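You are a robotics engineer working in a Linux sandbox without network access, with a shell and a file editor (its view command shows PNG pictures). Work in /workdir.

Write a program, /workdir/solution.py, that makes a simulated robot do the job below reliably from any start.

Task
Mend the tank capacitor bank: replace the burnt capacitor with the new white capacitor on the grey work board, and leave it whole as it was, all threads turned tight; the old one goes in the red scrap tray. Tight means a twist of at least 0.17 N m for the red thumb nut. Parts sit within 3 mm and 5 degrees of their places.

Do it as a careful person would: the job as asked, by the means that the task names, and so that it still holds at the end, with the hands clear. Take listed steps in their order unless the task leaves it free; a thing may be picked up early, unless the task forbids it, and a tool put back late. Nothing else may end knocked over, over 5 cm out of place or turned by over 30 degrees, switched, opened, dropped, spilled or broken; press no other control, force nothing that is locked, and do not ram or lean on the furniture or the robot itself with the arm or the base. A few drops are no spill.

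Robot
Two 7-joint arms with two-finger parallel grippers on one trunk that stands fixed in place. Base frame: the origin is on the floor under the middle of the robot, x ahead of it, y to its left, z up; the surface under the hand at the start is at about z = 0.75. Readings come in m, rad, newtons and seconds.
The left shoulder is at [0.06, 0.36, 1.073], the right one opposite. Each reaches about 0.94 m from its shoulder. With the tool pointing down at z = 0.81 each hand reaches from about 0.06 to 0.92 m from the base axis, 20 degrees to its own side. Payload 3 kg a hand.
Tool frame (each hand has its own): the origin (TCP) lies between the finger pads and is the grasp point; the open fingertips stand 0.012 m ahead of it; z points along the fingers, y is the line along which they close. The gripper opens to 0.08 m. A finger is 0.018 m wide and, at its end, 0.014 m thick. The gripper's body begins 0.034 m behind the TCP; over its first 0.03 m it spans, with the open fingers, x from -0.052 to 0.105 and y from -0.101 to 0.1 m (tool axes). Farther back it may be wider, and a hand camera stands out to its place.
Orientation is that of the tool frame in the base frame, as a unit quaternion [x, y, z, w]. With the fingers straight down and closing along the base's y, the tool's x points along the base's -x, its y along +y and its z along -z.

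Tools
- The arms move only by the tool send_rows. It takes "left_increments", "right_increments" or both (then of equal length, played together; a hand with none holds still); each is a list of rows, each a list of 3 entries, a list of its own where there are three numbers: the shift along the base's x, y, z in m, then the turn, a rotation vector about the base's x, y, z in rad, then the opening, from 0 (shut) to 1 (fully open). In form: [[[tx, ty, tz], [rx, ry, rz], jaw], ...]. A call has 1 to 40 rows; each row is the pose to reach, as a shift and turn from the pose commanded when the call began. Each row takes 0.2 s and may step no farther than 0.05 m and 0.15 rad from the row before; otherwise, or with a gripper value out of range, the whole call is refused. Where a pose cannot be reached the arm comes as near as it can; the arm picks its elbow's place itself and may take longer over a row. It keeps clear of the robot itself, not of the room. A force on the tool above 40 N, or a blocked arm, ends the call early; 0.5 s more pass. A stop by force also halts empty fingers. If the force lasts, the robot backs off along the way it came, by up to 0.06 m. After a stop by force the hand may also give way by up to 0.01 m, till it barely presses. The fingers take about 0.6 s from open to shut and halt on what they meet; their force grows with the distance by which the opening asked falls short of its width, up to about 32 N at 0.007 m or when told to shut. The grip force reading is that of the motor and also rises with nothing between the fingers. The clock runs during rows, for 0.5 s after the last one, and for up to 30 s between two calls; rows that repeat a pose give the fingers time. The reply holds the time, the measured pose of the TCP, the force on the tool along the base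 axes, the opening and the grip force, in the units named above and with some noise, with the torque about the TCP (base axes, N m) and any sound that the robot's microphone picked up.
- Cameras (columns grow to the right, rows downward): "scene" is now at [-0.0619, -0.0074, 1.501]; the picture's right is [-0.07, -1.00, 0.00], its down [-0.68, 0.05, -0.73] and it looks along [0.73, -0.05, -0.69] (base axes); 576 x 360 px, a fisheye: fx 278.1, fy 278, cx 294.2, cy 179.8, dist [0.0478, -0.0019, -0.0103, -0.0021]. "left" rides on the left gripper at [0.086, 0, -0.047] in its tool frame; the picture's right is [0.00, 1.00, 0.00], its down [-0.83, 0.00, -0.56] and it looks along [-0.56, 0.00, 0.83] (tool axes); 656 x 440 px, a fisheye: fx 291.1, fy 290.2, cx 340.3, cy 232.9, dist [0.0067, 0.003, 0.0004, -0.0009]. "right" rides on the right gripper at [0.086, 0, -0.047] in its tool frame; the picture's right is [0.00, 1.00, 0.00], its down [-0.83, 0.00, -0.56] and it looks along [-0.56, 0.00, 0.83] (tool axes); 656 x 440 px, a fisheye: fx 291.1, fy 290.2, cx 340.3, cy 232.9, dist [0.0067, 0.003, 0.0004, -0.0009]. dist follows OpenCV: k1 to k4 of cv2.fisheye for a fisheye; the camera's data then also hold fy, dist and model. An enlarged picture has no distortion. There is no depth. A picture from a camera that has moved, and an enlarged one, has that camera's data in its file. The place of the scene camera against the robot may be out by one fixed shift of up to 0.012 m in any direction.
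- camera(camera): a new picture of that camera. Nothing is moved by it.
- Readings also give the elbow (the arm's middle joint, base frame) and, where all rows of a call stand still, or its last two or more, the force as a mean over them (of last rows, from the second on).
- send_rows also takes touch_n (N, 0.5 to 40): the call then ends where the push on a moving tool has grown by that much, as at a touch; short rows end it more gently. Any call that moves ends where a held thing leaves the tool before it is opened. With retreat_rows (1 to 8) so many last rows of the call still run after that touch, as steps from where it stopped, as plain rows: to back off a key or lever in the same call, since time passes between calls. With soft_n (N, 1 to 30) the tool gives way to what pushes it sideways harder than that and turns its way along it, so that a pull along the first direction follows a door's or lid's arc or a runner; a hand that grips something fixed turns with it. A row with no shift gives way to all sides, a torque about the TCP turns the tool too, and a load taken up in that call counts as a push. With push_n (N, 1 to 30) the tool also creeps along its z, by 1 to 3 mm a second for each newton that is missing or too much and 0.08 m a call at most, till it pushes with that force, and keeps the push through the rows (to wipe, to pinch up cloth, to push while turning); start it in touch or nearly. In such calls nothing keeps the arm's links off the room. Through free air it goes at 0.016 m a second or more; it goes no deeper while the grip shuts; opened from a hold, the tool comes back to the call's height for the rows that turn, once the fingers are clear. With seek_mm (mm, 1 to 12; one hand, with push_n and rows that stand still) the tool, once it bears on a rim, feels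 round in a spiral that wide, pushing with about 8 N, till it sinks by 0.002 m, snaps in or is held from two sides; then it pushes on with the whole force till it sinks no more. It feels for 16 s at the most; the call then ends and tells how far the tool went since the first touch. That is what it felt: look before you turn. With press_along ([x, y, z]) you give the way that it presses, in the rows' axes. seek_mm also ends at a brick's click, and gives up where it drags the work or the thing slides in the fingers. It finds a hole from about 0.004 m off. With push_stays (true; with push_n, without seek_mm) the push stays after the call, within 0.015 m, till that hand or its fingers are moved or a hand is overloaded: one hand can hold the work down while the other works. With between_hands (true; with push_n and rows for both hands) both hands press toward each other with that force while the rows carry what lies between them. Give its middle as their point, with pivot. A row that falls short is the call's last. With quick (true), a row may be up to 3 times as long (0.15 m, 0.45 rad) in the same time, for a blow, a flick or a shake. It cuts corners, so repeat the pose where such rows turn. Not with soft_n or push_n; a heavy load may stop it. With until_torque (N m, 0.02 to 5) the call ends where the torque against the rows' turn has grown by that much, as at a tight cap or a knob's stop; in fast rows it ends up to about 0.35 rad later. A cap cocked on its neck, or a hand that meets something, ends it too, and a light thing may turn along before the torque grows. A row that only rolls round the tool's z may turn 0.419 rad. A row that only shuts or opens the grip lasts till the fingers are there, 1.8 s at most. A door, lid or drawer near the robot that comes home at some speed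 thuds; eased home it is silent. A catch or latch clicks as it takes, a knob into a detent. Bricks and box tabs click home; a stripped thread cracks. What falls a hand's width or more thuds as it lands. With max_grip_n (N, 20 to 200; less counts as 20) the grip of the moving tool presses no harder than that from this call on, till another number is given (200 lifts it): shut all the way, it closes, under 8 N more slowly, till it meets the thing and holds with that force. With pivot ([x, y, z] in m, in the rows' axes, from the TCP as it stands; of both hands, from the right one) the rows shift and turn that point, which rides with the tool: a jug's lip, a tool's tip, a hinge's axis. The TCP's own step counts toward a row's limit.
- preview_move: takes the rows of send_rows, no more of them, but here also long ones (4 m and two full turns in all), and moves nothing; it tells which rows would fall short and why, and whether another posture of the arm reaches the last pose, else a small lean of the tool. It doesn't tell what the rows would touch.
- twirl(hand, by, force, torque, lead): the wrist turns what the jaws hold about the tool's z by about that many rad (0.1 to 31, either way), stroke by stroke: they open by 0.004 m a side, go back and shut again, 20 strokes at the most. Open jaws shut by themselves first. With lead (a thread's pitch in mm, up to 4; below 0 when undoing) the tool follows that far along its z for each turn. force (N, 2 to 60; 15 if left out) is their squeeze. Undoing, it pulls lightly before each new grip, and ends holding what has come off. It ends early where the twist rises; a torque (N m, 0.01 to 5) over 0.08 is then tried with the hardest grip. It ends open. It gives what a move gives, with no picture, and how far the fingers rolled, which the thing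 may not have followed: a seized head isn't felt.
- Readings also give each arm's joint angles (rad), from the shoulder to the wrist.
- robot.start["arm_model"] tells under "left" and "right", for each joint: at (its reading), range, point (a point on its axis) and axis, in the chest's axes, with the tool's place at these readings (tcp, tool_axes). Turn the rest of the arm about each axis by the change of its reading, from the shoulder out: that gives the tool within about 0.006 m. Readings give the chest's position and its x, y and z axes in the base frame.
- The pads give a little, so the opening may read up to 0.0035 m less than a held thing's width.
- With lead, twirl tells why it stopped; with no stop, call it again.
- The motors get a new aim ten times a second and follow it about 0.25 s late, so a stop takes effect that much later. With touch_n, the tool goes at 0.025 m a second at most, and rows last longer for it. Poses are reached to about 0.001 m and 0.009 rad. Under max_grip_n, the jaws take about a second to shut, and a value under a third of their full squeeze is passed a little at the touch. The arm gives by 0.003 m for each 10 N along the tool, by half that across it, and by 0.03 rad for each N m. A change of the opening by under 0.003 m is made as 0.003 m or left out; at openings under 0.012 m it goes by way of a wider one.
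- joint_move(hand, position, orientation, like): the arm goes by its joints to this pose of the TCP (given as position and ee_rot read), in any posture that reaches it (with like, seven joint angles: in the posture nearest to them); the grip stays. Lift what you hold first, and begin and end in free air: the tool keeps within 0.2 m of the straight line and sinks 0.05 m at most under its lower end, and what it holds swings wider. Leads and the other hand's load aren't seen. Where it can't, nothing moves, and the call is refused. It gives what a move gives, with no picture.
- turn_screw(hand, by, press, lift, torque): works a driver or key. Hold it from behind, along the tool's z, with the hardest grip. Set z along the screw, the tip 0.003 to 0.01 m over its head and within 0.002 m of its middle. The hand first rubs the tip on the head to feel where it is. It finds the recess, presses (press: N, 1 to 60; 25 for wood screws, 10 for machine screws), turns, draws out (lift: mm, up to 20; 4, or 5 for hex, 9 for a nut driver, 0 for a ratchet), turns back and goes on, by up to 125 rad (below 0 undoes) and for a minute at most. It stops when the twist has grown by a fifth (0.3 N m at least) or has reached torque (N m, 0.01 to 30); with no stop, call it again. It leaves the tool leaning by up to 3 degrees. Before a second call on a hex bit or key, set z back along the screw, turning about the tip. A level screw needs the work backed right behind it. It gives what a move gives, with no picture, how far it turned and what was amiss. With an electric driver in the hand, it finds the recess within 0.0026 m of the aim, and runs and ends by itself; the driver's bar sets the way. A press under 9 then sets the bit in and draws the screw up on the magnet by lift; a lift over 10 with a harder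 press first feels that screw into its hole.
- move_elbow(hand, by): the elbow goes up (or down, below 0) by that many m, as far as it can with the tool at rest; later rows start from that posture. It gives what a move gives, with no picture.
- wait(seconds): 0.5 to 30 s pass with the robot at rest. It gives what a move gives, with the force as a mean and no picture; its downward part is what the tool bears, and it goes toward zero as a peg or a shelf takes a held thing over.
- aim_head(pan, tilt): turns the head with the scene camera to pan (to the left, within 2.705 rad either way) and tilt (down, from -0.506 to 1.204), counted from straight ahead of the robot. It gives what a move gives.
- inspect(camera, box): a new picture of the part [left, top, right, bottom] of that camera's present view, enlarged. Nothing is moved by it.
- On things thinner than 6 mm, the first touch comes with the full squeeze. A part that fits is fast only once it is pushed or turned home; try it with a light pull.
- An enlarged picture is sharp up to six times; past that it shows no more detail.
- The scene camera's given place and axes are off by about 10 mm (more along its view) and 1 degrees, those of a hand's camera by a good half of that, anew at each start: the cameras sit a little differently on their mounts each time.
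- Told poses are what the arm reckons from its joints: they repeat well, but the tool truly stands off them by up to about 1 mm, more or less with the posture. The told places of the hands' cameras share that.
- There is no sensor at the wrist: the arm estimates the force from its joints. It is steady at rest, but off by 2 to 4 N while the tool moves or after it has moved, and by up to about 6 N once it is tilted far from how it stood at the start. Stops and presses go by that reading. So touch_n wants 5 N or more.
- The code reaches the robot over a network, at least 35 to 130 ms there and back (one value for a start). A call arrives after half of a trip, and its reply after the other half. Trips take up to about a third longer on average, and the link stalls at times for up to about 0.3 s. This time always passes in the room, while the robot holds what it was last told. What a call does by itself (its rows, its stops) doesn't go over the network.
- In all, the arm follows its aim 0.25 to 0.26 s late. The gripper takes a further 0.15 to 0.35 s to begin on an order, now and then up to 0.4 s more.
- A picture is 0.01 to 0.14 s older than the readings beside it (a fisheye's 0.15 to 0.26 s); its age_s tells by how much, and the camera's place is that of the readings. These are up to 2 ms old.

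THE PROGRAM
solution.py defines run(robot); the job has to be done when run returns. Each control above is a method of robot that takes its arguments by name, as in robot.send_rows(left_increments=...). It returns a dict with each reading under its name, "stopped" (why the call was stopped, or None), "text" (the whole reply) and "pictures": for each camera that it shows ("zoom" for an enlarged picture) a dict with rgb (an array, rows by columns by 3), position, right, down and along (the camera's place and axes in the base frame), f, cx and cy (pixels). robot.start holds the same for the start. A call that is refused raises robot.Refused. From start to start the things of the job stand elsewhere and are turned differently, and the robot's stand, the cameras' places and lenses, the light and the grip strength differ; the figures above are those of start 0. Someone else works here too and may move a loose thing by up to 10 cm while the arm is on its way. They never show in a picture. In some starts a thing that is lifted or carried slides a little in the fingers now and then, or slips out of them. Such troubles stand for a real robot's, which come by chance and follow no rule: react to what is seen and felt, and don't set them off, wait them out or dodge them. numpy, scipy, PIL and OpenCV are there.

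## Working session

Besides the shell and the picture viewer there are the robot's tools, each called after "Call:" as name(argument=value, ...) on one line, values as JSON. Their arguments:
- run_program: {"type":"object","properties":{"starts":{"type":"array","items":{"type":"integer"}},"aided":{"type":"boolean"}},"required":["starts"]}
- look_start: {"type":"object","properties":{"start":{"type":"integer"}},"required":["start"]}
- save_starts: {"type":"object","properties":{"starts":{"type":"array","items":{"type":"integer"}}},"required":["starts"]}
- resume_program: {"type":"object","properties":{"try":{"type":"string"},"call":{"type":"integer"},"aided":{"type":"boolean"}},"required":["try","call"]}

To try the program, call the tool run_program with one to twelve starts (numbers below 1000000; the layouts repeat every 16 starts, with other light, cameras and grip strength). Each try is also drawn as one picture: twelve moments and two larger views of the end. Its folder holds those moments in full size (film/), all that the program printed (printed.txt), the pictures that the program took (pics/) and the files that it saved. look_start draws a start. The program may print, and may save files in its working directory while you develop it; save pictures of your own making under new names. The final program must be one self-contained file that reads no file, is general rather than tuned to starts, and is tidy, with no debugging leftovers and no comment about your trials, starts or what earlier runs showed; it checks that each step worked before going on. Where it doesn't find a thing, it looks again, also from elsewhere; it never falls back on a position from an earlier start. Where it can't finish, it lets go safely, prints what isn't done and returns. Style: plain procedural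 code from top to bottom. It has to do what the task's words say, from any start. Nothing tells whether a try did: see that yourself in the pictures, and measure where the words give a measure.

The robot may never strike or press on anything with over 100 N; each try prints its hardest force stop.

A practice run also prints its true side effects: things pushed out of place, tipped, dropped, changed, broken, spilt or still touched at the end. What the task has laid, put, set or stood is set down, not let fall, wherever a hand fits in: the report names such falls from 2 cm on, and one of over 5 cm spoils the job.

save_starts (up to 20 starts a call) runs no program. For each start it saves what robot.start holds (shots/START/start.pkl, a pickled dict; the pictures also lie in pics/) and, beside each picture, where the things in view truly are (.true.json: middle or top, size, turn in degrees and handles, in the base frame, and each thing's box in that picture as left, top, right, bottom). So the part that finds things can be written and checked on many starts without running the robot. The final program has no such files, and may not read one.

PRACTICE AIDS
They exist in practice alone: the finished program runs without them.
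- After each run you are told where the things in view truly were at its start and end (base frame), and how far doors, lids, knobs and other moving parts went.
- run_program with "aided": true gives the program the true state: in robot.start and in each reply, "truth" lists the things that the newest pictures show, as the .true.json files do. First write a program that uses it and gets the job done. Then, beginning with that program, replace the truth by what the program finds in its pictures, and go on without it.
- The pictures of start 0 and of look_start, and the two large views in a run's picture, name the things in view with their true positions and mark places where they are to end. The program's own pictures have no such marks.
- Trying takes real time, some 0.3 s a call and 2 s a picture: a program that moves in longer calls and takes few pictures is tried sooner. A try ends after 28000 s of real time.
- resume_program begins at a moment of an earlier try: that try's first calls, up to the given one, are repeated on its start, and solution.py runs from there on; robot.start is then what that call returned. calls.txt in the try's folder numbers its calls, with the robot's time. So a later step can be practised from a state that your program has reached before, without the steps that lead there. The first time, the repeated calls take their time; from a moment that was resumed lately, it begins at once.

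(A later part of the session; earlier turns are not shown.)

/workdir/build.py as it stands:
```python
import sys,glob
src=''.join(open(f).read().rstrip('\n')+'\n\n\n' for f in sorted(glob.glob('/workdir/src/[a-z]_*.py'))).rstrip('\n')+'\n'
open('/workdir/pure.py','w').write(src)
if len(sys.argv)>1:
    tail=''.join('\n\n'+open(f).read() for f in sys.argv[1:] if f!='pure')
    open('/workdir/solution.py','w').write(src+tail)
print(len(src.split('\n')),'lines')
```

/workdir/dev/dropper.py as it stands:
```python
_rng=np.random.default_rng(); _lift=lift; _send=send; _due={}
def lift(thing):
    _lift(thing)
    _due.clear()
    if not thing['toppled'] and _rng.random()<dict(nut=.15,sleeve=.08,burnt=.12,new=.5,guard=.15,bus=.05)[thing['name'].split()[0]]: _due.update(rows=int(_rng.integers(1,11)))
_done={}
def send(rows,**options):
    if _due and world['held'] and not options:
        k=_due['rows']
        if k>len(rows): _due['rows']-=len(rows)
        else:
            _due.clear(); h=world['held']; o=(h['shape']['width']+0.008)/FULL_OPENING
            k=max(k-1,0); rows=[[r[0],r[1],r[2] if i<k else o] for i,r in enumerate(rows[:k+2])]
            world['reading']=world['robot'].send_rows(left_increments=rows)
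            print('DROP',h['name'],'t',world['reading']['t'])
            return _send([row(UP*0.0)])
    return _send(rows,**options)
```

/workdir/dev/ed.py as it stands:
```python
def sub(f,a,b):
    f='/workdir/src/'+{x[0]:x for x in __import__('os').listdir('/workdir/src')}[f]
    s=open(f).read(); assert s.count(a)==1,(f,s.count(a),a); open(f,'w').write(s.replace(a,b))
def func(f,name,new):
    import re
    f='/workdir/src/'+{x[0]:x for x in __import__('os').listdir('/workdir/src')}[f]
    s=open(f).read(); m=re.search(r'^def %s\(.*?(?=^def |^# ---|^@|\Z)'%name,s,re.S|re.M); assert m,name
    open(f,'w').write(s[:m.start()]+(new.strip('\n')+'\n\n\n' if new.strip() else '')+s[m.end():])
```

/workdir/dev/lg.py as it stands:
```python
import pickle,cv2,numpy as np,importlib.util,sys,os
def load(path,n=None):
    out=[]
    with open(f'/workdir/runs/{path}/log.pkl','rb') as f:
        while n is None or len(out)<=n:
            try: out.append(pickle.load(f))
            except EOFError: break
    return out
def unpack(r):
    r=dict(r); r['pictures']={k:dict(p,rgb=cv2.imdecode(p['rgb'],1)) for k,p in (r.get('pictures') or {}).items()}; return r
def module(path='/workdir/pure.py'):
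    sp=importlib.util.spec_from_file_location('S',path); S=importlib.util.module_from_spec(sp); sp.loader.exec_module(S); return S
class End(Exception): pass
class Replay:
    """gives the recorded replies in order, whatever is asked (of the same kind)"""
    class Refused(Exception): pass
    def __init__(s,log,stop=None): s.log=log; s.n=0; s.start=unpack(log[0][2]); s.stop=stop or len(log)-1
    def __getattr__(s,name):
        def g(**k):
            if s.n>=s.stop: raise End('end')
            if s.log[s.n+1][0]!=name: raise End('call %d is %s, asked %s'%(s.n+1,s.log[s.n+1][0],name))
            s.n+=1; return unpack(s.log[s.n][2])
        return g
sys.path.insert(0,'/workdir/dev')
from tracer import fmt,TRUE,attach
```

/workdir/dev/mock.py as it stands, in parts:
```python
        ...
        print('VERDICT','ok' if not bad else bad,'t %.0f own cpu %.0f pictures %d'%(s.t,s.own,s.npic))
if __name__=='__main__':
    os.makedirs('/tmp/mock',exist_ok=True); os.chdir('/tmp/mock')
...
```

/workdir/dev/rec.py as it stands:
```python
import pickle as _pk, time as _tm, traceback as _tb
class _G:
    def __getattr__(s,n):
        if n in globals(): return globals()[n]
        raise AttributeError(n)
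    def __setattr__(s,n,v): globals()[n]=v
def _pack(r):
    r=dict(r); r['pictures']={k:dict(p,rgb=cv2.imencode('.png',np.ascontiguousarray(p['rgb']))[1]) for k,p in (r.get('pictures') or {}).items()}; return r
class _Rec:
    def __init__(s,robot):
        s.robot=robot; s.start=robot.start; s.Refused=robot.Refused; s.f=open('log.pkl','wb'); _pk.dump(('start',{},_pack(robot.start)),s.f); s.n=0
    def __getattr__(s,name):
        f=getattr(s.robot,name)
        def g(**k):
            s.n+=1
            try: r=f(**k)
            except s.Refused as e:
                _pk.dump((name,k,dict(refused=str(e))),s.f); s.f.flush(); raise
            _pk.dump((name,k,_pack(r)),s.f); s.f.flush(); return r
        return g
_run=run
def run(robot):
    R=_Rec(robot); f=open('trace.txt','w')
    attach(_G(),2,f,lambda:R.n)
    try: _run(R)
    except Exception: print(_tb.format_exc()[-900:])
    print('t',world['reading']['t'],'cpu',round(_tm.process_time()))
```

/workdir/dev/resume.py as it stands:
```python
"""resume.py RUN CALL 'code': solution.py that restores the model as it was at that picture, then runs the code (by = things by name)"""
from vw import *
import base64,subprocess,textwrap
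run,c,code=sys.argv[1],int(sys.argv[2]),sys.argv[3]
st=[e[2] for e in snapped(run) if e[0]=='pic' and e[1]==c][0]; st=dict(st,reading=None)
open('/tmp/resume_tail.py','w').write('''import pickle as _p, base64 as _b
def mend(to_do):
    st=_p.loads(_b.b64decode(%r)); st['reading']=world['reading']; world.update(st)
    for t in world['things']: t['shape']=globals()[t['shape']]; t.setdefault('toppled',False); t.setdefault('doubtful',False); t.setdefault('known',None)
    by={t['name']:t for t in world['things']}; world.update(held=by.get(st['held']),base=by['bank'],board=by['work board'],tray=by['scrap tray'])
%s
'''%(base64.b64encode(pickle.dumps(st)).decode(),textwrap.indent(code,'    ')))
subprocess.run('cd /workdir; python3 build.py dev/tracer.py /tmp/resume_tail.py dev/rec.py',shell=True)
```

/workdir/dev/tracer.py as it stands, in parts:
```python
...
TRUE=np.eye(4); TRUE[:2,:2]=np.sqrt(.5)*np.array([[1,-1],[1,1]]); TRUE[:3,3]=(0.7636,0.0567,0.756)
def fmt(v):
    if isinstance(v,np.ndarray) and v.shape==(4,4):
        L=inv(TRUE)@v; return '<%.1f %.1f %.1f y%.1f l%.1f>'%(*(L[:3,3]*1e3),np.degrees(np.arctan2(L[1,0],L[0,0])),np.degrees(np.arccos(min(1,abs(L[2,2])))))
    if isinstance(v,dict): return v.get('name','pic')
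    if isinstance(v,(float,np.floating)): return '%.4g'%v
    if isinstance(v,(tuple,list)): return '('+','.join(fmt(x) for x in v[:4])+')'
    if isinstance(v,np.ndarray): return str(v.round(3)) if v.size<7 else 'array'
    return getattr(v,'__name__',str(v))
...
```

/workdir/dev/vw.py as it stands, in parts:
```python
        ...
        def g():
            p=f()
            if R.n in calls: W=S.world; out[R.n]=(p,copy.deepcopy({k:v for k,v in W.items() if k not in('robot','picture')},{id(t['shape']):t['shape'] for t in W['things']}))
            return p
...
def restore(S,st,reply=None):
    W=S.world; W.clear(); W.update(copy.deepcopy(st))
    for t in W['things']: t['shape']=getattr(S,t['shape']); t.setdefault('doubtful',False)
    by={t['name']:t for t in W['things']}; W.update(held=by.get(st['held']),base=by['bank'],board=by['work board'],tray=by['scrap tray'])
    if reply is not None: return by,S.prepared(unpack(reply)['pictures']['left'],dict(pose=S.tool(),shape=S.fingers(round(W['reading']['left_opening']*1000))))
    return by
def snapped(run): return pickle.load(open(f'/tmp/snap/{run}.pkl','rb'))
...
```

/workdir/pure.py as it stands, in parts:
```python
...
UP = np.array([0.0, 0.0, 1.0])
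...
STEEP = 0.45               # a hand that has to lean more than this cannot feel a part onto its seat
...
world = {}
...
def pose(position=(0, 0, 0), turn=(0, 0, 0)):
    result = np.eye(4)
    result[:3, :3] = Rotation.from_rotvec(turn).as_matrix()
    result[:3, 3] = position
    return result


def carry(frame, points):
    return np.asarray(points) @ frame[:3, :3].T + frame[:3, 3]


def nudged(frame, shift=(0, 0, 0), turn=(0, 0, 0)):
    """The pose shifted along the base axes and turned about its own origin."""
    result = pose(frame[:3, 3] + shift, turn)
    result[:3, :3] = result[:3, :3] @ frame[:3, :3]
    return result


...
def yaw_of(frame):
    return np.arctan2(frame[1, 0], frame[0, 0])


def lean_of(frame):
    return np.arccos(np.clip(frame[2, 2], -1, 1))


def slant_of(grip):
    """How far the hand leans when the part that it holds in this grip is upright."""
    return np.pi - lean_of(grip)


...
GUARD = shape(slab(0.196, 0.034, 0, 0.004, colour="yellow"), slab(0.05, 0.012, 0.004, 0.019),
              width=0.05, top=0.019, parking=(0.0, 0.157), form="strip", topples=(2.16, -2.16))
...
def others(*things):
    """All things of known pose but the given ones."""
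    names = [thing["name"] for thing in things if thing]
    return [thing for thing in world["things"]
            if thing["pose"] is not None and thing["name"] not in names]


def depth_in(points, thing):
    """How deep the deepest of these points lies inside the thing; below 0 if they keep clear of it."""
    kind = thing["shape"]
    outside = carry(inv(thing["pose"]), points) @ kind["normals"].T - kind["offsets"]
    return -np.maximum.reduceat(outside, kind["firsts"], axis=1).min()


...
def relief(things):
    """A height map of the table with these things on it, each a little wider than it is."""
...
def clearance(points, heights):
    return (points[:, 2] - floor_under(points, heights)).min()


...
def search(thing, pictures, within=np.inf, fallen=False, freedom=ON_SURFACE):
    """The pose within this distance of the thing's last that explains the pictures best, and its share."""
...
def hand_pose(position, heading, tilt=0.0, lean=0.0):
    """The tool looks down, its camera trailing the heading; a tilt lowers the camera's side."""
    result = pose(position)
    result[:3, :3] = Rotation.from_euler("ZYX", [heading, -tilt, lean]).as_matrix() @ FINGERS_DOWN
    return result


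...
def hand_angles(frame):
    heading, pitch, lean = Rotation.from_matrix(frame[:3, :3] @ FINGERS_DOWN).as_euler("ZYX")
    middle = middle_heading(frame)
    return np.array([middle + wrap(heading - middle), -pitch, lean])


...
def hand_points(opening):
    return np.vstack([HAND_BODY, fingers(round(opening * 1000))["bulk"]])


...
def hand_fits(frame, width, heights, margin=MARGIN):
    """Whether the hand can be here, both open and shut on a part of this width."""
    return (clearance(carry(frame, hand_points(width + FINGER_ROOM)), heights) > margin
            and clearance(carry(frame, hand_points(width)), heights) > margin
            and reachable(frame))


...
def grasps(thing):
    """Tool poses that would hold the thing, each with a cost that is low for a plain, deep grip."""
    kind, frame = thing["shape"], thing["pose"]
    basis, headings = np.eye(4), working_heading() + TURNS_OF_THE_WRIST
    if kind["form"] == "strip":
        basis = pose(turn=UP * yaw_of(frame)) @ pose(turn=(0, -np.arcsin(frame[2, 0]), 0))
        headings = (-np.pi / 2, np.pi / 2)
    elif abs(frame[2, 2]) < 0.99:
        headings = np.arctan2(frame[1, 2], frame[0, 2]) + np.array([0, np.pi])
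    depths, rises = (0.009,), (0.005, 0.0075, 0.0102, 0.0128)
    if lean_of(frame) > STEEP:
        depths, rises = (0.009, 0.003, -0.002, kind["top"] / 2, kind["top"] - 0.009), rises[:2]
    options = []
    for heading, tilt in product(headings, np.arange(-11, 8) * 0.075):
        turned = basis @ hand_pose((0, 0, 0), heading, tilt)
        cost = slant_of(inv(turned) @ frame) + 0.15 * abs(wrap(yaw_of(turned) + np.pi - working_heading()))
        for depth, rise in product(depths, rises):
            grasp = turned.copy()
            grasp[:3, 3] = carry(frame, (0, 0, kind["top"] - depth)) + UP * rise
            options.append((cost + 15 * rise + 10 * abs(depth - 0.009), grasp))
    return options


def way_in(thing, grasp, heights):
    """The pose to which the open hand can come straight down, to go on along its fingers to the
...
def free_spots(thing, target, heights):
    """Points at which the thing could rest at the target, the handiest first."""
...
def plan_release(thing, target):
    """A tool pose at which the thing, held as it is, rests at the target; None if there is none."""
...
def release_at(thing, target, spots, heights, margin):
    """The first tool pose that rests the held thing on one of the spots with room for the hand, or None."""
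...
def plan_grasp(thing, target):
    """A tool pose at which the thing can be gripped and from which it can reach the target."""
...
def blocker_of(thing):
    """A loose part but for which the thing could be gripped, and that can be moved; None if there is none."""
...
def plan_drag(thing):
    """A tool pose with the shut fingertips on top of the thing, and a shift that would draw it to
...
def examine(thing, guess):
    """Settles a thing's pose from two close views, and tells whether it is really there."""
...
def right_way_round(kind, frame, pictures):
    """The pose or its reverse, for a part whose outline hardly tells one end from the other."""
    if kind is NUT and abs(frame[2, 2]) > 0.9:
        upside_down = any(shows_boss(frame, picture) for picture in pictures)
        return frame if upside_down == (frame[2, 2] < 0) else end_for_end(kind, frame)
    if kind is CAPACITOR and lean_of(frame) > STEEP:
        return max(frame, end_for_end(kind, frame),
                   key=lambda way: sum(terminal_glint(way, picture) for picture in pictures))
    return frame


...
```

```bash
cd /workdir && cat > dev/t90.py <<'E'
from vw import *
import time
S=module()
S.arm_agrees=lambda f:True
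def state(run,c):
    sn=[e for e in snapped(run) if e[0]=='pic']; k=[e[1] for e in sn].index(c); P=[]
    for e in sn[k-2:k+1]:
        by,pic=restore(S,e[2],e[3]); P.append(pic)
    t=by['guard']; guess,share=S.search(dict(t,pose=TRUE),P[:1],fallen=True)
    it=iter(P[1:]); S.go_over=lambda *a:None; S.observe=lambda:next(it); assert S.examine(t,guess)
    return by
if __name__=='__main__':
  for run,c in (('026_start24',86),('026_start59',87)):
    by=state(run,c); g=by['guard']
    print(run,fmt(g['pose']),[(t['name'],fmt(t['pose'])) for t in S.others() if t['place']=='loose'])
    t=time.time(); p=S.plan_grasp(g,'parked'); print('plan',None if p is None else (fmt(p),S.hand_angles(p),(np.linalg.inv(g['pose'])@p)[:3,3].round(4)),time.time()-t)
    if p is None:
        t=time.time(); b=S.blocker_of(g); print('blocker',b and b['name'],time.time()-t)
        if b: b['pose']=None; p=S.plan_grasp(g,'parked')
    if p is not None:
        r=S.plan_release(dict(g,grip=np.linalg.inv(p)@g['pose']),'parked'); print('release',fmt(r),S.hand_angles(r),fmt(r@np.linalg.inv(p)@g['pose']))
E
cd dev && python3 t90.py
cat > t91.py <<'E'
from t90 import *
by=state('026_start24',86); g=by['guard']; kind=g['shape']; frame=g['pose']
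bare=S.relief(S.others(g)); with_it=S.relief(S.others(g)+[g]); spots=S.free_spots(g,'parked',bare); print(len(spots))
basis=S.pose(turn=S.UP*S.yaw_of(frame))
for heading in (-np.pi/2,np.pi/2):
  for tilt in np.arange(-11,9)*0.075:
    for depth in (0.009,0.003,-0.002,-0.005):
      for rise in (0.005,0.0075,0.0102,0.0128):
        grasp=basis@S.hand_pose((0,0,0),heading,tilt); grasp[:3,3]=S.carry(frame,(0,0,kind['top']-depth))+S.UP*rise
        if not S.hand_fits(grasp,kind['width'],bare): continue
        d=S.depth_in(S.carry(grasp,S.hand_points(0.062)),g)
        if d>-0.0005: continue
        grip=np.linalg.inv(grasp)@frame
        print('%.1f %.3f'%(heading,tilt),depth,rise,'d %.4f'%d,'way',S.way_in(g,grasp,with_it) is not None,'slant %.2f'%S.slant_of(grip),'rel',fmt(S.release_at(dict(g,grip=grip),'parked',spots,bare,S.MARGIN)))
E
python3 t91.py | head -70
```

```text
026_start24 <-5.8 117.7 10.7 y-3.8 l56.2> [('guard', '<-5.8 117.7 10.7 y-3.8 l56.2>'), ('nut 1', '<-96.1 80.6 0.3 y-121.4 l0.0>'), ('nut 2', '<96.8 80.6 0.3 y-133.5 l0.0>'), ('scrap tray', '<-259.0 33.3 0.3 y-0.1 l0.0>'), ('new capacitor', '<-135.7 19.9 0.3 y-49.2 l0.0>')]
plan None 0.3701508045196533
blocker None 1.070530891418457
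026_start59 <6.2 52.5 16.3 y-0.1 l56.2> [('guard', '<6.2 52.5 16.3 y-0.1 l56.2>'), ('nut 1', '<-94.4 80.2 -0.1 y-76.3 l0.0>'), ('nut 2', '<96.7 81.0 -0.1 y-178.1 l0.0>'), ('scrap tray', '<-255.3 33.7 -0.1 y-0.4 l0.0>'), ('new capacitor', '<4.2 87.4 -0.1 y-44.7 l0.0>')]
plan None 0.20986080169677734
blocker None 0.6477515697479248
60
-1.6 0.375 -0.002 0.0128 d -0.0011 way False slant 1.78 rel <-239.9 137.9 25.2 y90.1 l39.2>
-1.6 0.375 -0.005 0.0128 d -0.0011 way False slant 1.78 rel <-239.9 158.9 26.7 y90.1 l42.1>
-1.6 0.450 -0.002 0.0128 d -0.0011 way False slant 1.71 rel <-239.9 136.8 25.1 y90.1 l40.7>
```

```bash
cd /workdir && python3 - <<'E'
exec(open('/workdir/dev/ed.py').read())
sub('d','''    if lean_of(frame) > STEEP:
        depths, rises = (0.009, 0.003,''','''    if kind is GUARD and frame[2, 2] < 0:
        # The plate overhangs the handle, so that only the handle's far corners can be reached.
        depths, rises = (-0.002, -0.005), (0.0128, 0.0145)
    elif lean_of(frame) > STEEP:
        depths, rises = (0.009, 0.003,''')
E
python3 build.py; cd dev; python3 t90.py; sed -i 's/for rise in (0.005,0.0075,0.0102,0.0128)/for rise in (0.0102,0.0128,0.0145,0.016)/; s/for depth in (0.009,0.003,-0.002,-0.005)/for depth in (0.003,0,-0.002,-0.005,-0.007)/' t91.py; python3 t91.py
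```

```text
1543 lines
026_start24 <-5.8 117.7 10.7 y-3.8 l56.2> [('guard', '<-5.8 117.7 10.7 y-3.8 l56.2>'), ('nut 1', '<-96.1 80.6 0.3 y-121.4 l0.0>'), ('nut 2', '<96.8 80.6 0.3 y-133.5 l0.0>'), ('scrap tray', '<-259.0 33.3 0.3 y-0.1 l0.0>'), ('new capacitor', '<-135.7 19.9 0.3 y-49.2 l0.0>')]
plan ('<-4.5 137.6 11.8 y86.2 l25.8>', array([-8.51450798e-01,  4.50000000e-01,  1.79911641e-13]), array([ 0.    , -0.0121,  0.0159])) 0.12377572059631348
release <-255.9 138.4 27.4 y90.1 l37.8> [-7.83820623e-01 -6.60000000e-01  3.33066907e-16] <-255.9 130.6 9.0 y0.1 l60.2>
026_start59 <6.2 52.5 16.3 y-0.1 l56.2> [('guard', '<6.2 52.5 16.3 y-0.1 l56.2>'), ('nut 1', '<-94.4 80.2 -0.1 y-76.3 l0.0>'), ('nut 2', '<96.7 81.0 -0.1 y-178.1 l0.0>'), ('scrap tray', '<-255.3 33.7 -0.1 y-0.4 l0.0>'), ('new capacitor', '<4.2 87.4 -0.1 y-44.7 l0.0>')]
plan None 0.11593914031982422
blocker new capacitor 0.19092559814453125
release <-239.3 137.0 27.0 y90.2 l36.4> [-7.82305392e-01 -6.35000000e-01  2.77555756e-16] <-239.3 130.1 8.2 y0.2 l57.3>
60
-1.6 0.000 -0.002 0.016 d -0.0009 way False slant 2.16 rel <-239.9 158.8 25.8 y90.1 l40.7>
-1.6 0.075 -0.002 0.016 d -0.0006 way False slant 2.08 rel <-239.9 139.1 26.2 y90.1 l39.2>
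-1.6 0.150 -0.005 0.016 d -0.0007 way False slant 2.01 rel <-239.9 140.7 27.5 y90.1 l40.7>
-1.6 0.150 -0.007 0.0128 d -0.0007 way False slant 2.01 rel <-239.9 163.4 26.5 y90.1 l43.5>
-1.6 0.150 -0.007 0.016 d -0.0007 way False slant 2.01 rel <-255.9 160.1 28.7 y90.1 l46.4>
-1.6 0.225 -0.002 0.0145 d -0.0009 way False slant 1.93 rel <-239.9 138.3 26.0 y90.1 l39.2>
-1.6 0.225 -0.005 0.016 d -0.0017 way True slant 1.93 rel <-239.9 139.2 28.0 y90.1 l42.1>
-1.6 0.225 -0.007 0.016 d -0.0017 way True slant 1.93 rel <-239.9 141.1 28.7 y90.1 l42.1>
-1.6 0.300 -0.002 0.0145 d -0.0006 way False slant 1.86 rel <-239.9 136.4 26.1 y90.1 l43.5>
-1.6 0.300 -0.005 0.0145 d -0.0015 way True slant 1.86 rel <-239.9 139.8 27.3 y90.1 l40.7>
-1.6 0.300 -0.005 0.016 d -0.0027 way True slant 1.86 rel <-239.9 138.5 28.1 y90.1 l40.7>
-1.6 0.300 -0.007 0.0145 d -0.0015 way True slant 1.86 rel <-239.9 160.6 28.1 y90.1 l40.7>
-1.6 0.300 -0.007 0.016 d -0.0027 way True slant 1.86 rel <-239.9 158.6 29.1 y90.1 l43.5>
-1.6 0.375 -0.002 0.0128 d -0.0011 way False slant 1.78 rel <-239.9 137.9 25.2 y90.1 l39.2>
-1.6 0.375 -0.005 0.0128 d -0.0011 way False slant 1.78 rel <-239.9 158.9 26.7 y90.1 l42.1>
-1.6 0.375 -0.005 0.0145 d -0.0025 way True slant 1.78 rel <-239.9 157.4 27.4 y90.1 l42.1>
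-1.6 0.375 -0.005 0.016 d -0.0025 way True slant 1.78 rel <-239.9 136.4 28.0 y90.1 l45.0>
-1.6 0.375 -0.007 0.0145 d -0.0025 way True slant 1.78 rel <-239.9 140.2 28.4 y90.1 l42.1>
-1.6 0.375 -0.007 0.016 d -0.0037 way True slant 1.78 rel <-239.9 138.8 29.1 y90.1 l42.1>
-1.6 0.450 -0.002 0.0128 d -0.0011 way False slant 1.71 rel <-239.9 136.8 25.1 y90.1 l40.7>
-1.6 0.450 -0.005 0.0145 d -0.0032 way True slant 1.71 rel <-255.9 137.0 27.2 y90.1 l43.5>
-1.6 0.450 -0.005 0.016 d -0.0023 way True slant 1.71 rel <-239.9 135.7 27.7 y90.1 l43.5>
-1.6 0.450 -0.007 0.0145 d -0.0034 way True slant 1.71 rel <-239.9 139.4 28.4 y90.1 l40.7>
-1.6 0.450 -0.007 0.016 d -0.0043 way True slant 1.71 rel <-239.9 136.5 28.7 y90.1 l46.4>
-1.6 0.525 -0.005 0.016 d -0.0022 way True slant 1.63 rel <-239.9 134.3 27.0 y90.1 l45.0>
1.6 -0.150 -0.005 0.016 d -0.0007 way False slant 2.01 rel <-191.9 142.9 26.2 y-89.9 l32.1>
1.6 -0.150 -0.007 0.0128 d -0.0007 way False slant 2.01 rel <-191.9 146.9 24.0 y-89.9 l32.1>
1.6 -0.150 -0.007 0.016 d -0.0007 way False slant 2.01 rel <-191.9 144.9 26.4 y-89.9 l32.1>
1.6 -0.075 -0.002 0.016 d -0.0006 way False slant 2.08 rel <-191.9 140.6 25.4 y-89.9 l33.5>
1.6 0.000 -0.002 0.016 d -0.0009 way False slant 2.16 rel <-191.9 141.9 24.4 y-89.9 l32.1>
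```

```bash
cd /workdir && sed -n 84,89p runs/026_start24/calls.txt | cut -c1-150; cd dev && python3 resume.py 026_start24 86 "g=by['guard']; g['pose']=world['base']['pose']@pose((0,0.12,0)); find(g); transfer(g,'parked'); print('parked',fmt(g['pose'])); transfer(g,g['seat'])"
```

```text
84 206.7 s camera
85 210.4 s send_rows
86 210.4 s camera
87 239.1 s send_rows
88 240.3 s send_rows
89 242.4 s wait
1543 lines
```

Call:
resume_program(try="026_start24", call=86, aided=true)

```text
start 24: the program ran to its end; ended at 331 s after 104 calls; force stops 0; side effects: none; picture: runs/027_start24/film.png
truly, at the start (base frame, m): white capacitor middle [0.802, 0.095, 0.796], turned -135.0 degrees; white capacitor middle [0.776, 0.069, 0.796], turned -135.0 degrees; white capacitor middle [0.654, -0.026, 0.782], turned 121.0 degrees; white capacitor middle [0.725, 0.019, 0.796], turned -135.0 degrees; copper bus bar middle [0.764, 0.057, 0.824], turned -135.0 degrees; blue spacer sleeve middle [0.823, 0.116, 0.828], turned -135.0 degrees; blue spacer sleeve middle [0.704, -0.003, 0.828], turned -135.0 degrees; yellow guard middle [0.764, 0.057, 0.846], turned -135.0 degrees; red thumb nut middle [0.823, 0.116, 0.847], turned -135.0 degrees; red thumb nut middle [0.704, -0.003, 0.847], turned -135.0 degrees; burnt capacitor middle [0.751, 0.044, 0.796], turned -135.0 degrees; red scrap tray top [0.559, -0.099, 0.76], turned -135.0 degrees; red scrap tray middle [0.559, -0.099, 0.77], turned -135.0 degrees; tank bank leaflet middle [0.827, -0.183, 0.883], turned -135.0 degrees; capacitor bank base middle [0.764, 0.057, 0.806], turned -135.0 degrees; grey work board middle [0.764, 0.057, 0.758], turned -135.0 degrees
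truly, at the end (base frame, m): white capacitor middle [0.802, 0.095, 0.796], turned -135.0 degrees; white capacitor middle [0.777, 0.07, 0.796], turned -135.0 degrees; white capacitor middle [0.654, -0.026, 0.782], turned 121.0 degrees; white capacitor middle [0.726, 0.019, 0.796], turned -135.0 degrees; copper bus bar middle [0.764, 0.057, 0.824], turned -135.0 degrees; blue spacer sleeve middle [0.823, 0.116, 0.828], turned -135.0 degrees; blue spacer sleeve middle [0.704, -0.002, 0.828], turned -136.0 degrees; yellow guard middle [0.763, 0.057, 0.846], turned 45.0 degrees; red thumb nut middle [0.775, 0.182, 0.762], turned 100.0 degrees; red thumb nut middle [0.641, 0.045, 0.762], turned 118.0 degrees; burnt capacitor middle [0.751, 0.044, 0.796], turned -135.0 degrees; red scrap tray top [0.559, -0.099, 0.76], turned -135.0 degrees; capacitor bank base middle [0.764, 0.057, 0.806], turned -135.0 degrees; grey work board middle [0.764, 0.057, 0.758], turned -135.0 degrees; tank bank leaflet middle [0.827, -0.183, 0.883], turned -135.0 degrees; red scrap tray middle [0.559, -0.099, 0.77], turned -135.0 degrees
parked <-223.5 138.2 -5.7 y0.8 l0.0>
The bank is mended.
t 331.4 cpu 42
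```

```bash
cd /workdir && cat runs/027_start24/trace.txt | cut -c1-170; sed -n '/^def patches/,$p' src/b_see.py
```

```text
 210.4 0 > find guard
 214.1 2    search guard (pic) = (<-5.7 117.7 10.7 y-3.9 l56.2>,1) 
 221.6 6    search guard (pic,pic) 0.06 = (<-5.8 117.8 10.7 y176.2 l56.2>,1) 
 221.6 6    search guard (pic,pic) 0.06 = (<-5.6 121.2 8.6 y-3.7 l56.5>,1) 
 221.6 6    examine guard <-5.7 117.7 10.7 y-3.9 l56.2> = True <-5.8 117.8 10.7 y176.2 l56.2> loose
 221.6 6 > transfer guard parked
 242.8 23    search guard (pic) = (<-25.2 78.0 0.3 y176.2 l0.0>,0.4048) 
 242.8 23    track guard = False <-5.8 117.8 10.7 y176.2 l56.2> 0.1123
 242.8 38    aim plan_grasp guard parked 0.05 = <-4.5 137.7 11.8 y86.2 l25.8> 
 252.1 43    lift guard = None grip [-17.2  -0.   10.4]
 262.7 59    track_load = None grip [-17.2  -0.    9.6]
 262.7 72    aim plan_release guard parked 0.016 = <-223.9 143.4 25.5 y-89.9 l55.2> 
 266.6 74    sink 0.7815 0.008 = 0.0004935 F[1.5, 1.2, -0.1]
 270.5 77    search guard (pic) = (<-224.0 138.6 -5.7 y0.8 l0.0>,1) 
 270.5 77 > find guard
 278.7 80    search guard (pic) = (<-223.4 137.6 -5.7 y0.9 l0.0>,0.9891) 
 286.1 84    search guard (pic,pic) 0.06 = (<-223.5 138.2 -5.7 y0.8 l0.0>,0.9258) 
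 286.1 84    search guard (pic,pic) 0.06 = (<-223.6 138.4 -5.1 y0.9 l6.6>,0.9258) 
 286.1 84    examine guard <-223.4 137.6 -5.7 y0.9 l0.0> = True <-223.5 138.2 -5.7 y0.8 l0.0> loose
 286.1 84 > transfer guard (0,0.081)
 307.9 86    aim plan_grasp guard (0,0.081) 0.05 = <-223.5 138.2 11.8 y90.8 l0.0> 
 313.9 90    lift guard = None grip [-0.5 -0.  17.5]
 317.5 92    track_load = None grip [-0.5  0.  18. ]
 317.5 92    track_bank = 0.8275 <0.1 1.3 0.3 y0.1 l0.0> 0.8275
 317.5 92    aim plan_release guard (0,0.081) 0.016 = <0.1 1.8 99.3 y90.1 l0.0> 
 324.9 98    sink 0.8553 0.008 = -0.0003707 F[1.7, 1.1, 0.9]
 327.2 101    track_bank = 0.968 <0.5 1.5 0.3 y0.2 l0.0> 0.968
 327.2 101    height_on_stud guard = 0.0806 
 327.2 101 > withdraw
def patches(picture, thing, height):
    """Patches of the thing's colour that no other thing explains, taken to lie this far above
    whatever is beneath them. Each is its middle, its length and its direction."""
    mark, known, cell = thing["shape"]["marks"][0], others(thing), 0.002
    mask = cv2.GaussianBlur(likeness(picture["image"], mark["colour"]), (0, 0), 1.0)
    for other in known:
        for solid in other["shape"]["marks"]:
            corners = carry(other["pose"], solid["corners"])
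            if solid["colour"] == mark["colour"] and in_view(picture, corners).any():
                hull = cv2.convexHull(np.rint(project(picture, corners)).astype(np.int32))
                cv2.fillConvexPoly(mask, hull, 0)
                cv2.polylines(mask, [hull], True, 0, 5)
    xs, ys = np.meshgrid(np.arange(0.3, 1.1, cell), np.arange(-0.5, 0.6, cell))
    ground = np.dstack([xs, ys])
    points = np.dstack([ground, floor_under(ground, relief(known)) + height])
    shown = (sample(picture, mask, points) > 0.5) & in_view(picture, points)
    if world["board"]["pose"] is not None:
        on_board = carry(inv(world["board"]["pose"]), points)[..., :2]
        shown &= ((on_board > WORK_AREA[0]) & (on_board < WORK_AREA[1])).all(-1)
    thickness, width, length = sorted(np.ptp(mark["corners"], axis=0))
    shown = cv2.morphologyEx(shown.astype(np.uint8), cv2.MORPH_CLOSE, np.ones((3, 3), np.uint8))
    if thickness > 0.024:
        # So bulky a thing can spare the narrow fringes that shadows add to its patch.
        shown = cv2.morphologyEx(shown, cv2.MORPH_OPEN, np.ones((5, 5), np.uint8))
    count, labels, sizes, _ = cv2.connectedComponentsWithStats(shown)
    misfit = np.abs(np.log(sizes[:, cv2.CC_STAT_AREA] * cell ** 2 / (width * length)))
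    found = []
    for label in sorted(range(1, count), key=misfit.__getitem__):
        patch = points[labels == label]
        middle = np.r_[patch[:, :2].mean(0), np.median(patch[:, 2])]
        if misfit[label] > 2.3 or len(found) == 6:
            break
        if unhidden(picture, middle[None], known)[0]:
            way = np.linalg.eigh(np.cov(patch[:, :2].T))[1][:, 1]
            found.append((middle, np.ptp(patch[:, :2] @ way), np.arctan2(way[1], way[0])))
    return found


def likely_poses(picture, thing, leans):
    """Poses in which the thing, leaning in one of these ways, would account for a patch of its colour."""
    kind, middle = thing["shape"], thing["shape"]["middle"]
    yaw = 0 if thing["pose"] is None else yaw_of(thing["pose"])
    for lean in leans:
        leaning = pose(turn=(lean, 0, 0))
        height = carry(leaning, middle)[2] - carry(leaning, kind["bulk"])[:, 2].min()
        spins = {"strip": sorted(np.arange(-15, 16) * 0.1, key=abs), "box": np.arange(6) * np.pi / 12,
                 "round": np.arange(12) * np.pi / 6 if 0 < lean < np.pi else [0]}[kind["form"]]
        for (centre, _, _), spin in product(patches(picture, thing, height), spins):
            turned = nudged(leaning, turn=UP * (yaw + spin))
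            yield nudged(turned, centre - carry(turned, middle))


def search(thing, pictures, within=np.inf, fallen=False, freedom=ON_SURFACE):
    """The pose within this distance of the thing's last that explains the pictures best, and its share."""
    kind, last, best, best_share = thing["shape"], thing["pose"], None, 0.0
    leans = (0, *kind["topples"]) if fallen else (0,)
    for guess in chain(*[likely_poses(picture, thing, leans) for picture in pictures]):
        if last is None or norm(carry(guess, kind["middle"]) - carry(last, kind["middle"])) < within:
            found, share = fit([dict(thing, pose=guess)], pictures, freedom, reach=0.009)
            bulk = carry(found, kind["bulk"])
            share = (share or 0) * np.sqrt(max(in_view(picture, bulk).mean() for picture in pictures))
            if share > best_share and is_free(bulk, others(thing)):
                best, best_share = found, share
            if best_share > 0.9 and not fallen:
                break
    return best, best_share
```

```bash
cd /workdir && python3 - <<'E'
exec(open('/workdir/dev/ed.py').read())
sub('e','''    """The pose or its reverse, for a part whose outline hardly tells one end from the other."""
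''','''    """The pose or its reverse, for a part whose outline hardly tells one end from the other."""
''')
sub('b','''            bulk = carry(found, kind["bulk"])
            share = (share or 0) * np.sqrt''','''            if kind["form"] == "strip" and found[:3, 0] @ last[:3, 0] < 0:
                found = found @ pose(turn=UP * np.pi)   # it looks alike from both ends: take the lesser turn
            bulk = carry(found, kind["bulk"])
            share = (share or 0) * np.sqrt''')
E
grep -n "search(" src/*.py; python3 build.py; cd dev && python3 resume.py 026_start24 86 "g=by['guard']; g['pose']=world['base']['pose']@pose((0,0.12,0)); find(g); transfer(g,'parked'); print('parked',fmt(g['pose'])); transfer(g,g['seat'])"
```

```text
src/b_see.py:238:def search(thing, pictures, within=np.inf, fallen=False, freedom=ON_SURFACE):
src/e_track.py:63:        elsewhere, better = search(thing, [picture], within=0.13)
src/e_track.py:102:        guess, share = search(dict(thing, pose=last), [picture], fallen=True)
src/e_track.py:124:    resting, resting_share = search(trial, pictures, 0.06, fallen=True)
src/e_track.py:125:    askew, askew_share = search(trial, pictures, 0.06, fallen=True, freedom=ANYHOW)
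src/f_handle.py:257:    rolled = re.search(r"fingers rolled: (\S+)", reply["text"])
src/g_run.py:87:    found, share = max((search(thing, [picture]) for picture in pictures), key=lambda result: result[1])
1545 lines
1545 lines
```

Call:
resume_program(try="026_start24", call=86, aided=true)

```text
start 24: the program ran to its end; ended at 318 s after 60 calls; force stops 0; side effects: none; picture: runs/028_start24/film.png
truly, at the start (base frame, m): white capacitor middle [0.802, 0.095, 0.796], turned -135.0 degrees; white capacitor middle [0.776, 0.069, 0.796], turned -135.0 degrees; white capacitor middle [0.654, -0.026, 0.782], turned 121.0 degrees; white capacitor middle [0.725, 0.019, 0.796], turned -135.0 degrees; copper bus bar middle [0.764, 0.057, 0.824], turned -135.0 degrees; blue spacer sleeve middle [0.823, 0.116, 0.828], turned -135.0 degrees; blue spacer sleeve middle [0.704, -0.003, 0.828], turned -135.0 degrees; yellow guard middle [0.764, 0.057, 0.846], turned -135.0 degrees; red thumb nut middle [0.823, 0.116, 0.847], turned -135.0 degrees; red thumb nut middle [0.704, -0.003, 0.847], turned -135.0 degrees; burnt capacitor middle [0.751, 0.044, 0.796], turned -135.0 degrees; red scrap tray top [0.559, -0.099, 0.76], turned -135.0 degrees; red scrap tray middle [0.559, -0.099, 0.77], turned -135.0 degrees; tank bank leaflet middle [0.827, -0.183, 0.883], turned -135.0 degrees; capacitor bank base middle [0.764, 0.057, 0.806], turned -135.0 degrees; grey work board middle [0.764, 0.057, 0.758], turned -135.0 degrees
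truly, at the end (base frame, m): white capacitor middle [0.802, 0.095, 0.796], turned -135.0 degrees; white capacitor middle [0.777, 0.07, 0.796], turned -135.0 degrees; white capacitor middle [0.654, -0.026, 0.782], turned 121.0 degrees; white capacitor middle [0.726, 0.019, 0.796], turned -135.0 degrees; copper bus bar middle [0.764, 0.057, 0.824], turned -135.0 degrees; blue spacer sleeve middle [0.823, 0.117, 0.828], turned -135.0 degrees; blue spacer sleeve middle [0.705, -0.002, 0.828], turned -136.0 degrees; yellow guard middle [0.765, 0.057, 0.846], turned -135.0 degrees; red thumb nut middle [0.775, 0.182, 0.762], turned 100.0 degrees; red thumb nut middle [0.641, 0.045, 0.762], turned 118.0 degrees; burnt capacitor middle [0.751, 0.044, 0.796], turned -135.0 degrees; red scrap tray top [0.559, -0.099, 0.76], turned -135.0 degrees; capacitor bank base middle [0.764, 0.057, 0.806], turned -135.0 degrees; grey work board middle [0.764, 0.057, 0.758], turned -135.0 degrees; tank bank leaflet middle [0.827, -0.183, 0.883], turned -135.0 degrees; red scrap tray middle [0.559, -0.099, 0.77], turned -135.0 degrees
parked <-255.3 129.4 -4.2 y0.2 l7.7>
The bank is mended.
t 318.2 cpu 41
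```

```bash
cd /workdir && grep -v "search\|track_bank" runs/028_start24/trace.txt | cut -c1-170; cd dev && python3 resume.py 026_start59 87 "g=by['guard']; g['pose']=world['base']['pose']@pose((0,0.12,0)); find(g); transfer(g,'parked'); print('parked',fmt(g['pose'])); transfer(g,g['seat'])"
```

```text
 210.4 0 > find guard
 221.4 6    examine guard <-5.5 117.9 10.7 y-3.9 l56.2> = True <-6.0 117.7 10.7 y-3.8 l56.2> loose
 221.4 6 > transfer guard parked
 242.1 10    track guard = False <-6.0 117.7 10.7 y-3.8 l56.2> 0.04797
 242.1 12    aim plan_grasp guard parked 0.05 = <-4.7 137.7 11.8 y86.2 l25.8> 
 250.4 17    lift guard = None grip [-18.   -0.    9.8]
 253.7 20    track_load = None grip [-18.   -0.   10.1]
 255.4 23    track_load = None grip [-18.   -0.   10.4]
 256.8 26    track_load = None grip [-18.   -0.   10.3]
 256.8 27    aim plan_release guard parked 0.016 = <-255.9 138.4 28.2 y90.1 l37.9> 
 259.8 29    sink 0.7842 0.008 = 9.45e-05 F[-0.1, -0.6, 0.6]
 262.3 32 > find guard
 272.0 38    examine guard <-255.2 128.8 -5.7 y0.6 l0.0> = True <-255.3 129.4 -4.2 y0.2 l7.7> loose
 272.0 38 > transfer guard (0,0.081)
 292.6 40    aim plan_grasp guard (0,0.081) 0.05 = <-255.3 128.1 13.2 y90.2 l8.6> 
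 300.1 45    lift guard = None grip [-1.1 -0.  17.4]
 303.9 47    track_load = None grip [-1.1 -0.  17.7]
 303.9 47    aim plan_release guard (0,0.081) 0.016 = <0.3 1.5 99.0 y90.1 l1.3> 
 312.0 54    sink 0.855 0.008 = 0.0025 F[0.7, 0.5, -0.5]
 314.3 57    height_on_stud guard = 0.08115 
 314.3 57 > withdraw
1545 lines
```

Call:
resume_program(try="026_start59", call=87, aided=true)

```text
start 59: the program ran to its end; ended at 376 s after 80 calls; force stops 0; side effects: none; picture: runs/029_start59/film.png
truly, at the start (base frame, m): white capacitor middle [0.802, 0.095, 0.796], turned -135.0 degrees; white capacitor middle [0.776, 0.069, 0.796], turned -135.0 degrees; white capacitor middle [0.709, 0.117, 0.782], turned -99.0 degrees; white capacitor middle [0.725, 0.019, 0.796], turned -135.0 degrees; copper bus bar middle [0.764, 0.057, 0.824], turned -135.0 degrees; blue spacer sleeve middle [0.823, 0.116, 0.828], turned -135.0 degrees; blue spacer sleeve middle [0.704, -0.003, 0.828], turned -135.0 degrees; yellow guard middle [0.764, 0.057, 0.846], turned -135.0 degrees; red thumb nut middle [0.823, 0.116, 0.847], turned -135.0 degrees; red thumb nut middle [0.704, -0.003, 0.847], turned -135.0 degrees; burnt capacitor middle [0.751, 0.044, 0.796], turned -135.0 degrees; red scrap tray top [0.559, -0.099, 0.76], turned -135.0 degrees; tank bank leaflet middle [0.817, -0.196, 0.883], turned -137.0 degrees; red scrap tray middle [0.559, -0.099, 0.77], turned -135.0 degrees; capacitor bank base middle [0.764, 0.057, 0.806], turned -135.0 degrees; grey work board middle [0.764, 0.057, 0.758], turned -135.0 degrees
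truly, at the end (base frame, m): white capacitor middle [0.803, 0.095, 0.796], turned -135.0 degrees; white capacitor middle [0.777, 0.07, 0.796], turned -135.0 degrees; white capacitor middle [0.529, 0.02, 0.777], turned -101.0 degrees; white capacitor middle [0.726, 0.019, 0.796], turned -135.0 degrees; copper bus bar middle [0.764, 0.057, 0.824], turned -135.0 degrees; blue spacer sleeve middle [0.824, 0.116, 0.828], turned -136.0 degrees; blue spacer sleeve middle [0.704, -0.001, 0.828], turned -136.0 degrees; yellow guard middle [0.765, 0.058, 0.846], turned -136.0 degrees; red thumb nut middle [0.775, 0.182, 0.762], turned 55.0 degrees; red thumb nut middle [0.64, 0.046, 0.762], turned 156.0 degrees; burnt capacitor middle [0.751, 0.045, 0.796], turned -135.0 degrees; red scrap tray top [0.559, -0.099, 0.76], turned -135.0 degrees; capacitor bank base middle [0.764, 0.057, 0.806], turned -135.0 degrees; grey work board middle [0.764, 0.057, 0.758], turned -135.0 degrees; tank bank leaflet middle [0.817, -0.196, 0.883], turned -137.0 degrees; supply lead plug middle [0.98, 0.032, 0.753], turned -135.0 degrees
Looking for the guard again: there was no room for the fingers round it.
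parked <97.6 149.1 -5.1 y-0.0 l6.2>
The bank is mended.
t 375.6 cpu 64
```

```bash
cd /workdir && grep "search" runs/028_start24/trace.txt | cut -c1-150 | tail -4; cat > dev/t92.py <<'E'
from t90 import *
from multiprocessing import Pool
import itertools
by=state('026_start24',86); g=by['guard']
def job(a):
    y,x,yaw,lean=a
    f=S.world['board']['pose']@S.pose((x,y,0),(0,0,yaw))@S.pose(turn=(lean,0,0))
    H=S.relief(S.others(g)); b=S.carry(f,g['shape']['bulk']); c=S.clearance(b,H); f=S.nudged(f,-S.UP*c)
    if f[2,3]>0.756+0.02: return a,'on something'
    g['pose']=f; g['toppled']=True
    p=S.plan_grasp(g,'parked')
    if p is not None:
        r=S.plan_release(dict(g,grip=np.linalg.inv(p)@f),'parked')
        return a,'grasp tilt %.2f -> %s'%(S.hand_angles(p)[1],fmt(r@np.linalg.inv(p)@f))
    b=S.blocker_of(g)
    if b: return a,'blocker '+b['name']
    d=S.plan_drag(g)
    return a,'drag %s'%d[1].round(3) if d else 'NONE'
A=list(itertools.product((0.058,0.075,0.11,0.13,0.16),(0,),(0,0.2),(2.16,-2.16)))
with Pool(2) as p:
    for r in p.map(job,A,1): print(*r)
E
cd dev; OMP_NUM_THREADS=1 timeout 550 python3 t92.py
```

```text
 262.3 32    search guard (pic) = (<-255.0 128.5 -5.7 y0.1 l0.0>,1) 
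 264.7 34    search guard (pic) = (<-255.2 128.8 -5.7 y0.6 l0.0>,1) 
 272.0 38    search guard (pic,pic) 0.06 = (<-255.1 129.2 -5.7 y0.2 l0.0>,0.9258) 
 272.0 38    search guard (pic,pic) 0.06 = (<-255.3 129.4 -4.2 y0.2 l7.7>,0.9891) 
(0.058, 0, 0, 2.16) on something
(0.058, 0, 0, -2.16) grasp tilt 0.52 -> <-255.9 130.8 8.6 y0.1 l57.3>
(0.058, 0, 0.2, 2.16) on something
(0.058, 0, 0.2, -2.16) on something
(0.075, 0, 0, 2.16) on something
(0.075, 0, 0, -2.16) on something
(0.075, 0, 0.2, 2.16) NONE
(0.075, 0, 0.2, -2.16) on something
(0.11, 0, 0, 2.16) grasp tilt -0.30 -> <-191.9 147.9 10.4 y0.1 l71.6>
(0.11, 0, 0, -2.16) grasp tilt 0.52 -> <-207.9 130.6 9.0 y0.1 l60.2>
(0.11, 0, 0.2, 2.16) on something
(0.11, 0, 0.2, -2.16) on something
(0.13, 0, 0, 2.16) drag [-0.021  0.021  0.   ]
(0.13, 0, 0, -2.16) grasp tilt 0.45 -> <-255.9 130.6 9.0 y0.1 l60.2>
(0.13, 0, 0.2, 2.16) drag [-0.021  0.021  0.   ]
(0.13, 0, 0.2, -2.16) grasp tilt 0.45 -> <-255.9 130.6 9.0 y0.1 l60.2>
(0.16, 0, 0, 2.16) grasp tilt -0.38 -> <-191.9 147.6 9.8 y0.1 l65.9>
(0.16, 0, 0, -2.16) grasp tilt 0.45 -> <-255.9 130.6 9.0 y0.1 l60.2>
(0.16, 0, 0.2, 2.16) grasp tilt -0.30 -> <-191.9 147.9 10.4 y0.1 l71.6>
(0.16, 0, 0.2, -2.16) grasp tilt 0.45 -> <-255.9 130.6 9.0 y0.1 l60.2>
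```

```bash
cd /workdir && for r in 022_start57 022_start65 017_start9 016_start39 025_start59; do echo == $r; grep "examine guard\|examine bus" runs/$r/trace.txt | cut -c1-150 | head -3; done; cd dev; python3 - <<'E'
from vw import *
for run in ('022_start57','022_start65','025_start59'):
    sn=[e for e in snapped(run) if e[0]=='pic']
    for e in sn[-3:]:
        print(run,e[1],[(q['name'],{k:v for k,v in q.items() if k not in('name','box')}) for q in e[3].get('truth') or [] if 'guard' in q['name'] or 'bus' in q['name']])
E
```

```text
== 022_start57
 381.8 211    examine guard <-5.3 75.3 -0.3 y-0.7 l0.0> = True <1.4 79.3 13.3 y-0.7 l1.4> loose
 426.2 229    examine guard <-5.1 71.6 -0.3 y6.6 l0.0> = True <2.5 73.4 15.0 y5.6 l0.9> loose
 464.0 243    examine guard <-5.1 65.4 -0.3 y6.9 l0.0> = True <2.8 73.6 15.2 y5.6 l0.9> loose
== 022_start65
 223.6 91    examine guard <-29.6 114.7 -6.2 y66.0 l0.0> = True <-19.6 136.9 10.0 y66.2 l37.8> loose
 267.3 110    examine guard <-20.9 129.2 -6.2 y66.2 l0.0> = True <-19.5 136.8 10.3 y66.2 l38.0> loose
 309.8 129    examine guard <-21.0 128.7 -6.2 y66.2 l0.0> = True <-19.5 137.1 10.2 y66.2 l37.9> loose
== 017_start9
 260.8 139    examine guard <1.4 52.9 -0.2 y12.3 l0.0> = True <-0.7 55.1 9.9 y11.3 l16.1> parked
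== 016_start39
== 025_start59
 394.9 191    examine bus bar <-265.0 71.2 9.8 y11.9 l90.0> = False None loose
022_start57 209 [('copper bus bar', {'centre': [0.764, 0.058, 0.824], 'size': [0.19, 0.02, 0.017], 'yaw': -135.0, 'tilt': 0, 'foot_top_z': [0.816, 0.833]}), ('yellow guard', {'centre': [0.709, 0.113, 0.778], 'size': [0.196, 0.034, 0.019], 'yaw': -136.0, 'tilt': 0, 'foot_top_z': [0.769, 0.788]})]
022_start57 211 [('copper bus bar', {'centre': [0.764, 0.058, 0.824], 'size': [0.19, 0.02, 0.017], 'yaw': -135.0, 'tilt': 0, 'foot_top_z': [0.816, 0.833]}), ('yellow guard', {'centre': [0.709, 0.113, 0.778], 'size': [0.196, 0.034, 0.019], 'yaw': -136.0, 'tilt': 0, 'foot_top_z': [0.769, 0.788]})]
022_start57 213 [('copper bus bar', {'centre': [0.764, 0.058, 0.824], 'size': [0.19, 0.02, 0.017], 'yaw': -135.0, 'tilt': 0, 'foot_top_z': [0.816, 0.833]}), ('yellow guard', {'centre': [0.709, 0.113, 0.778], 'size': [0.196, 0.034, 0.019], 'yaw': -136.0, 'tilt': 0, 'foot_top_z': [0.769, 0.788]})]
022_start65 258 [('copper bus bar', {'centre': [0.764, 0.057, 0.824], 'size': [0.19, 0.02, 0.017], 'yaw': -135.0, 'tilt': 0, 'foot_top_z': [0.816, 0.833]}), ('yellow guard', {'centre': [0.657, 0.141, 0.762], 'size': [0.196, 0.034, 0.019], 'yaw': -69.0, 'tilt': 143, 'foot_top_z': [0.744, 0.78]})]
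022_start65 260 [('copper bus bar', {'centre': [0.764, 0.057, 0.824], 'size': [0.19, 0.02, 0.017], 'yaw': -135.0, 'tilt': 0, 'foot_top_z': [0.816, 0.833]}), ('yellow guard', {'centre': [0.657, 0.141, 0.762], 'size': [0.196, 0.034, 0.019], 'yaw': -69.0, 'tilt': 143, 'foot_top_z': [0.744, 0.78]})]
022_start65 262 [('copper bus bar', {'centre': [0.764, 0.057, 0.824], 'size': [0.19, 0.02, 0.017], 'yaw': -135.0, 'tilt': 0, 'foot_top_z': [0.816, 0.833]}), ('yellow guard', {'centre': [0.657, 0.141, 0.762], 'size': [0.196, 0.034, 0.019], 'yaw': -69.0, 'tilt': 143, 'foot_top_z': [0.744, 0.78]})]
025_start59 199 [('copper bus bar', {'centre': [0.667, 0.06, 0.765], 'size': [0.19, 0.02, 0.017], 'yaw': -141.0, 'tilt': 176, 'foot_top_z': [0.751, 0.779]}), ('yellow guard', {'centre': [0.651, 0.167, 0.759], 'size': [0.196, 0.034, 0.019], 'yaw': -135.0, 'tilt': 0, 'foot_top_z': [0.75, 0.769]})]
025_start59 201 [('copper bus bar', {'centre': [0.667, 0.06, 0.765], 'size': [0.19, 0.02, 0.017], 'yaw': -141.0, 'tilt': 176, 'foot_top_z': [0.751, 0.779]}), ('yellow guard', {'centre': [0.651, 0.167, 0.759], 'size': [0.196, 0.034, 0.019], 'yaw': -135.0, 'tilt': 0, 'foot_top_z': [0.75, 0.769]})]
025_start59 203 [('copper bus bar', {'centre': [0.667, 0.06, 0.765], 'size': [0.19, 0.02, 0.017], 'yaw': -141.0, 'tilt': 176, 'foot_top_z': [0.751, 0.779]}), ('yellow guard', {'centre': [0.651, 0.167, 0.759], 'size': [0.196, 0.034, 0.019], 'yaw': -135.0, 'tilt': 0, 'foot_top_z': [0.75, 0.769]})]
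```

```bash
cd /workdir && sed -i 's/dict(nut=.15,sleeve=.08,burnt=.12,new=.5,guard=.15,bus=.05)/dict(nut=.11,sleeve=.11,burnt=.15,new=.15,guard=.22,bus=.22)/' dev/dropper.py && python3 build.py dev/tracer.py dev/dropper.py dev/rec.py && cp pure.py dev/v030.py
```

```text
1545 lines
```

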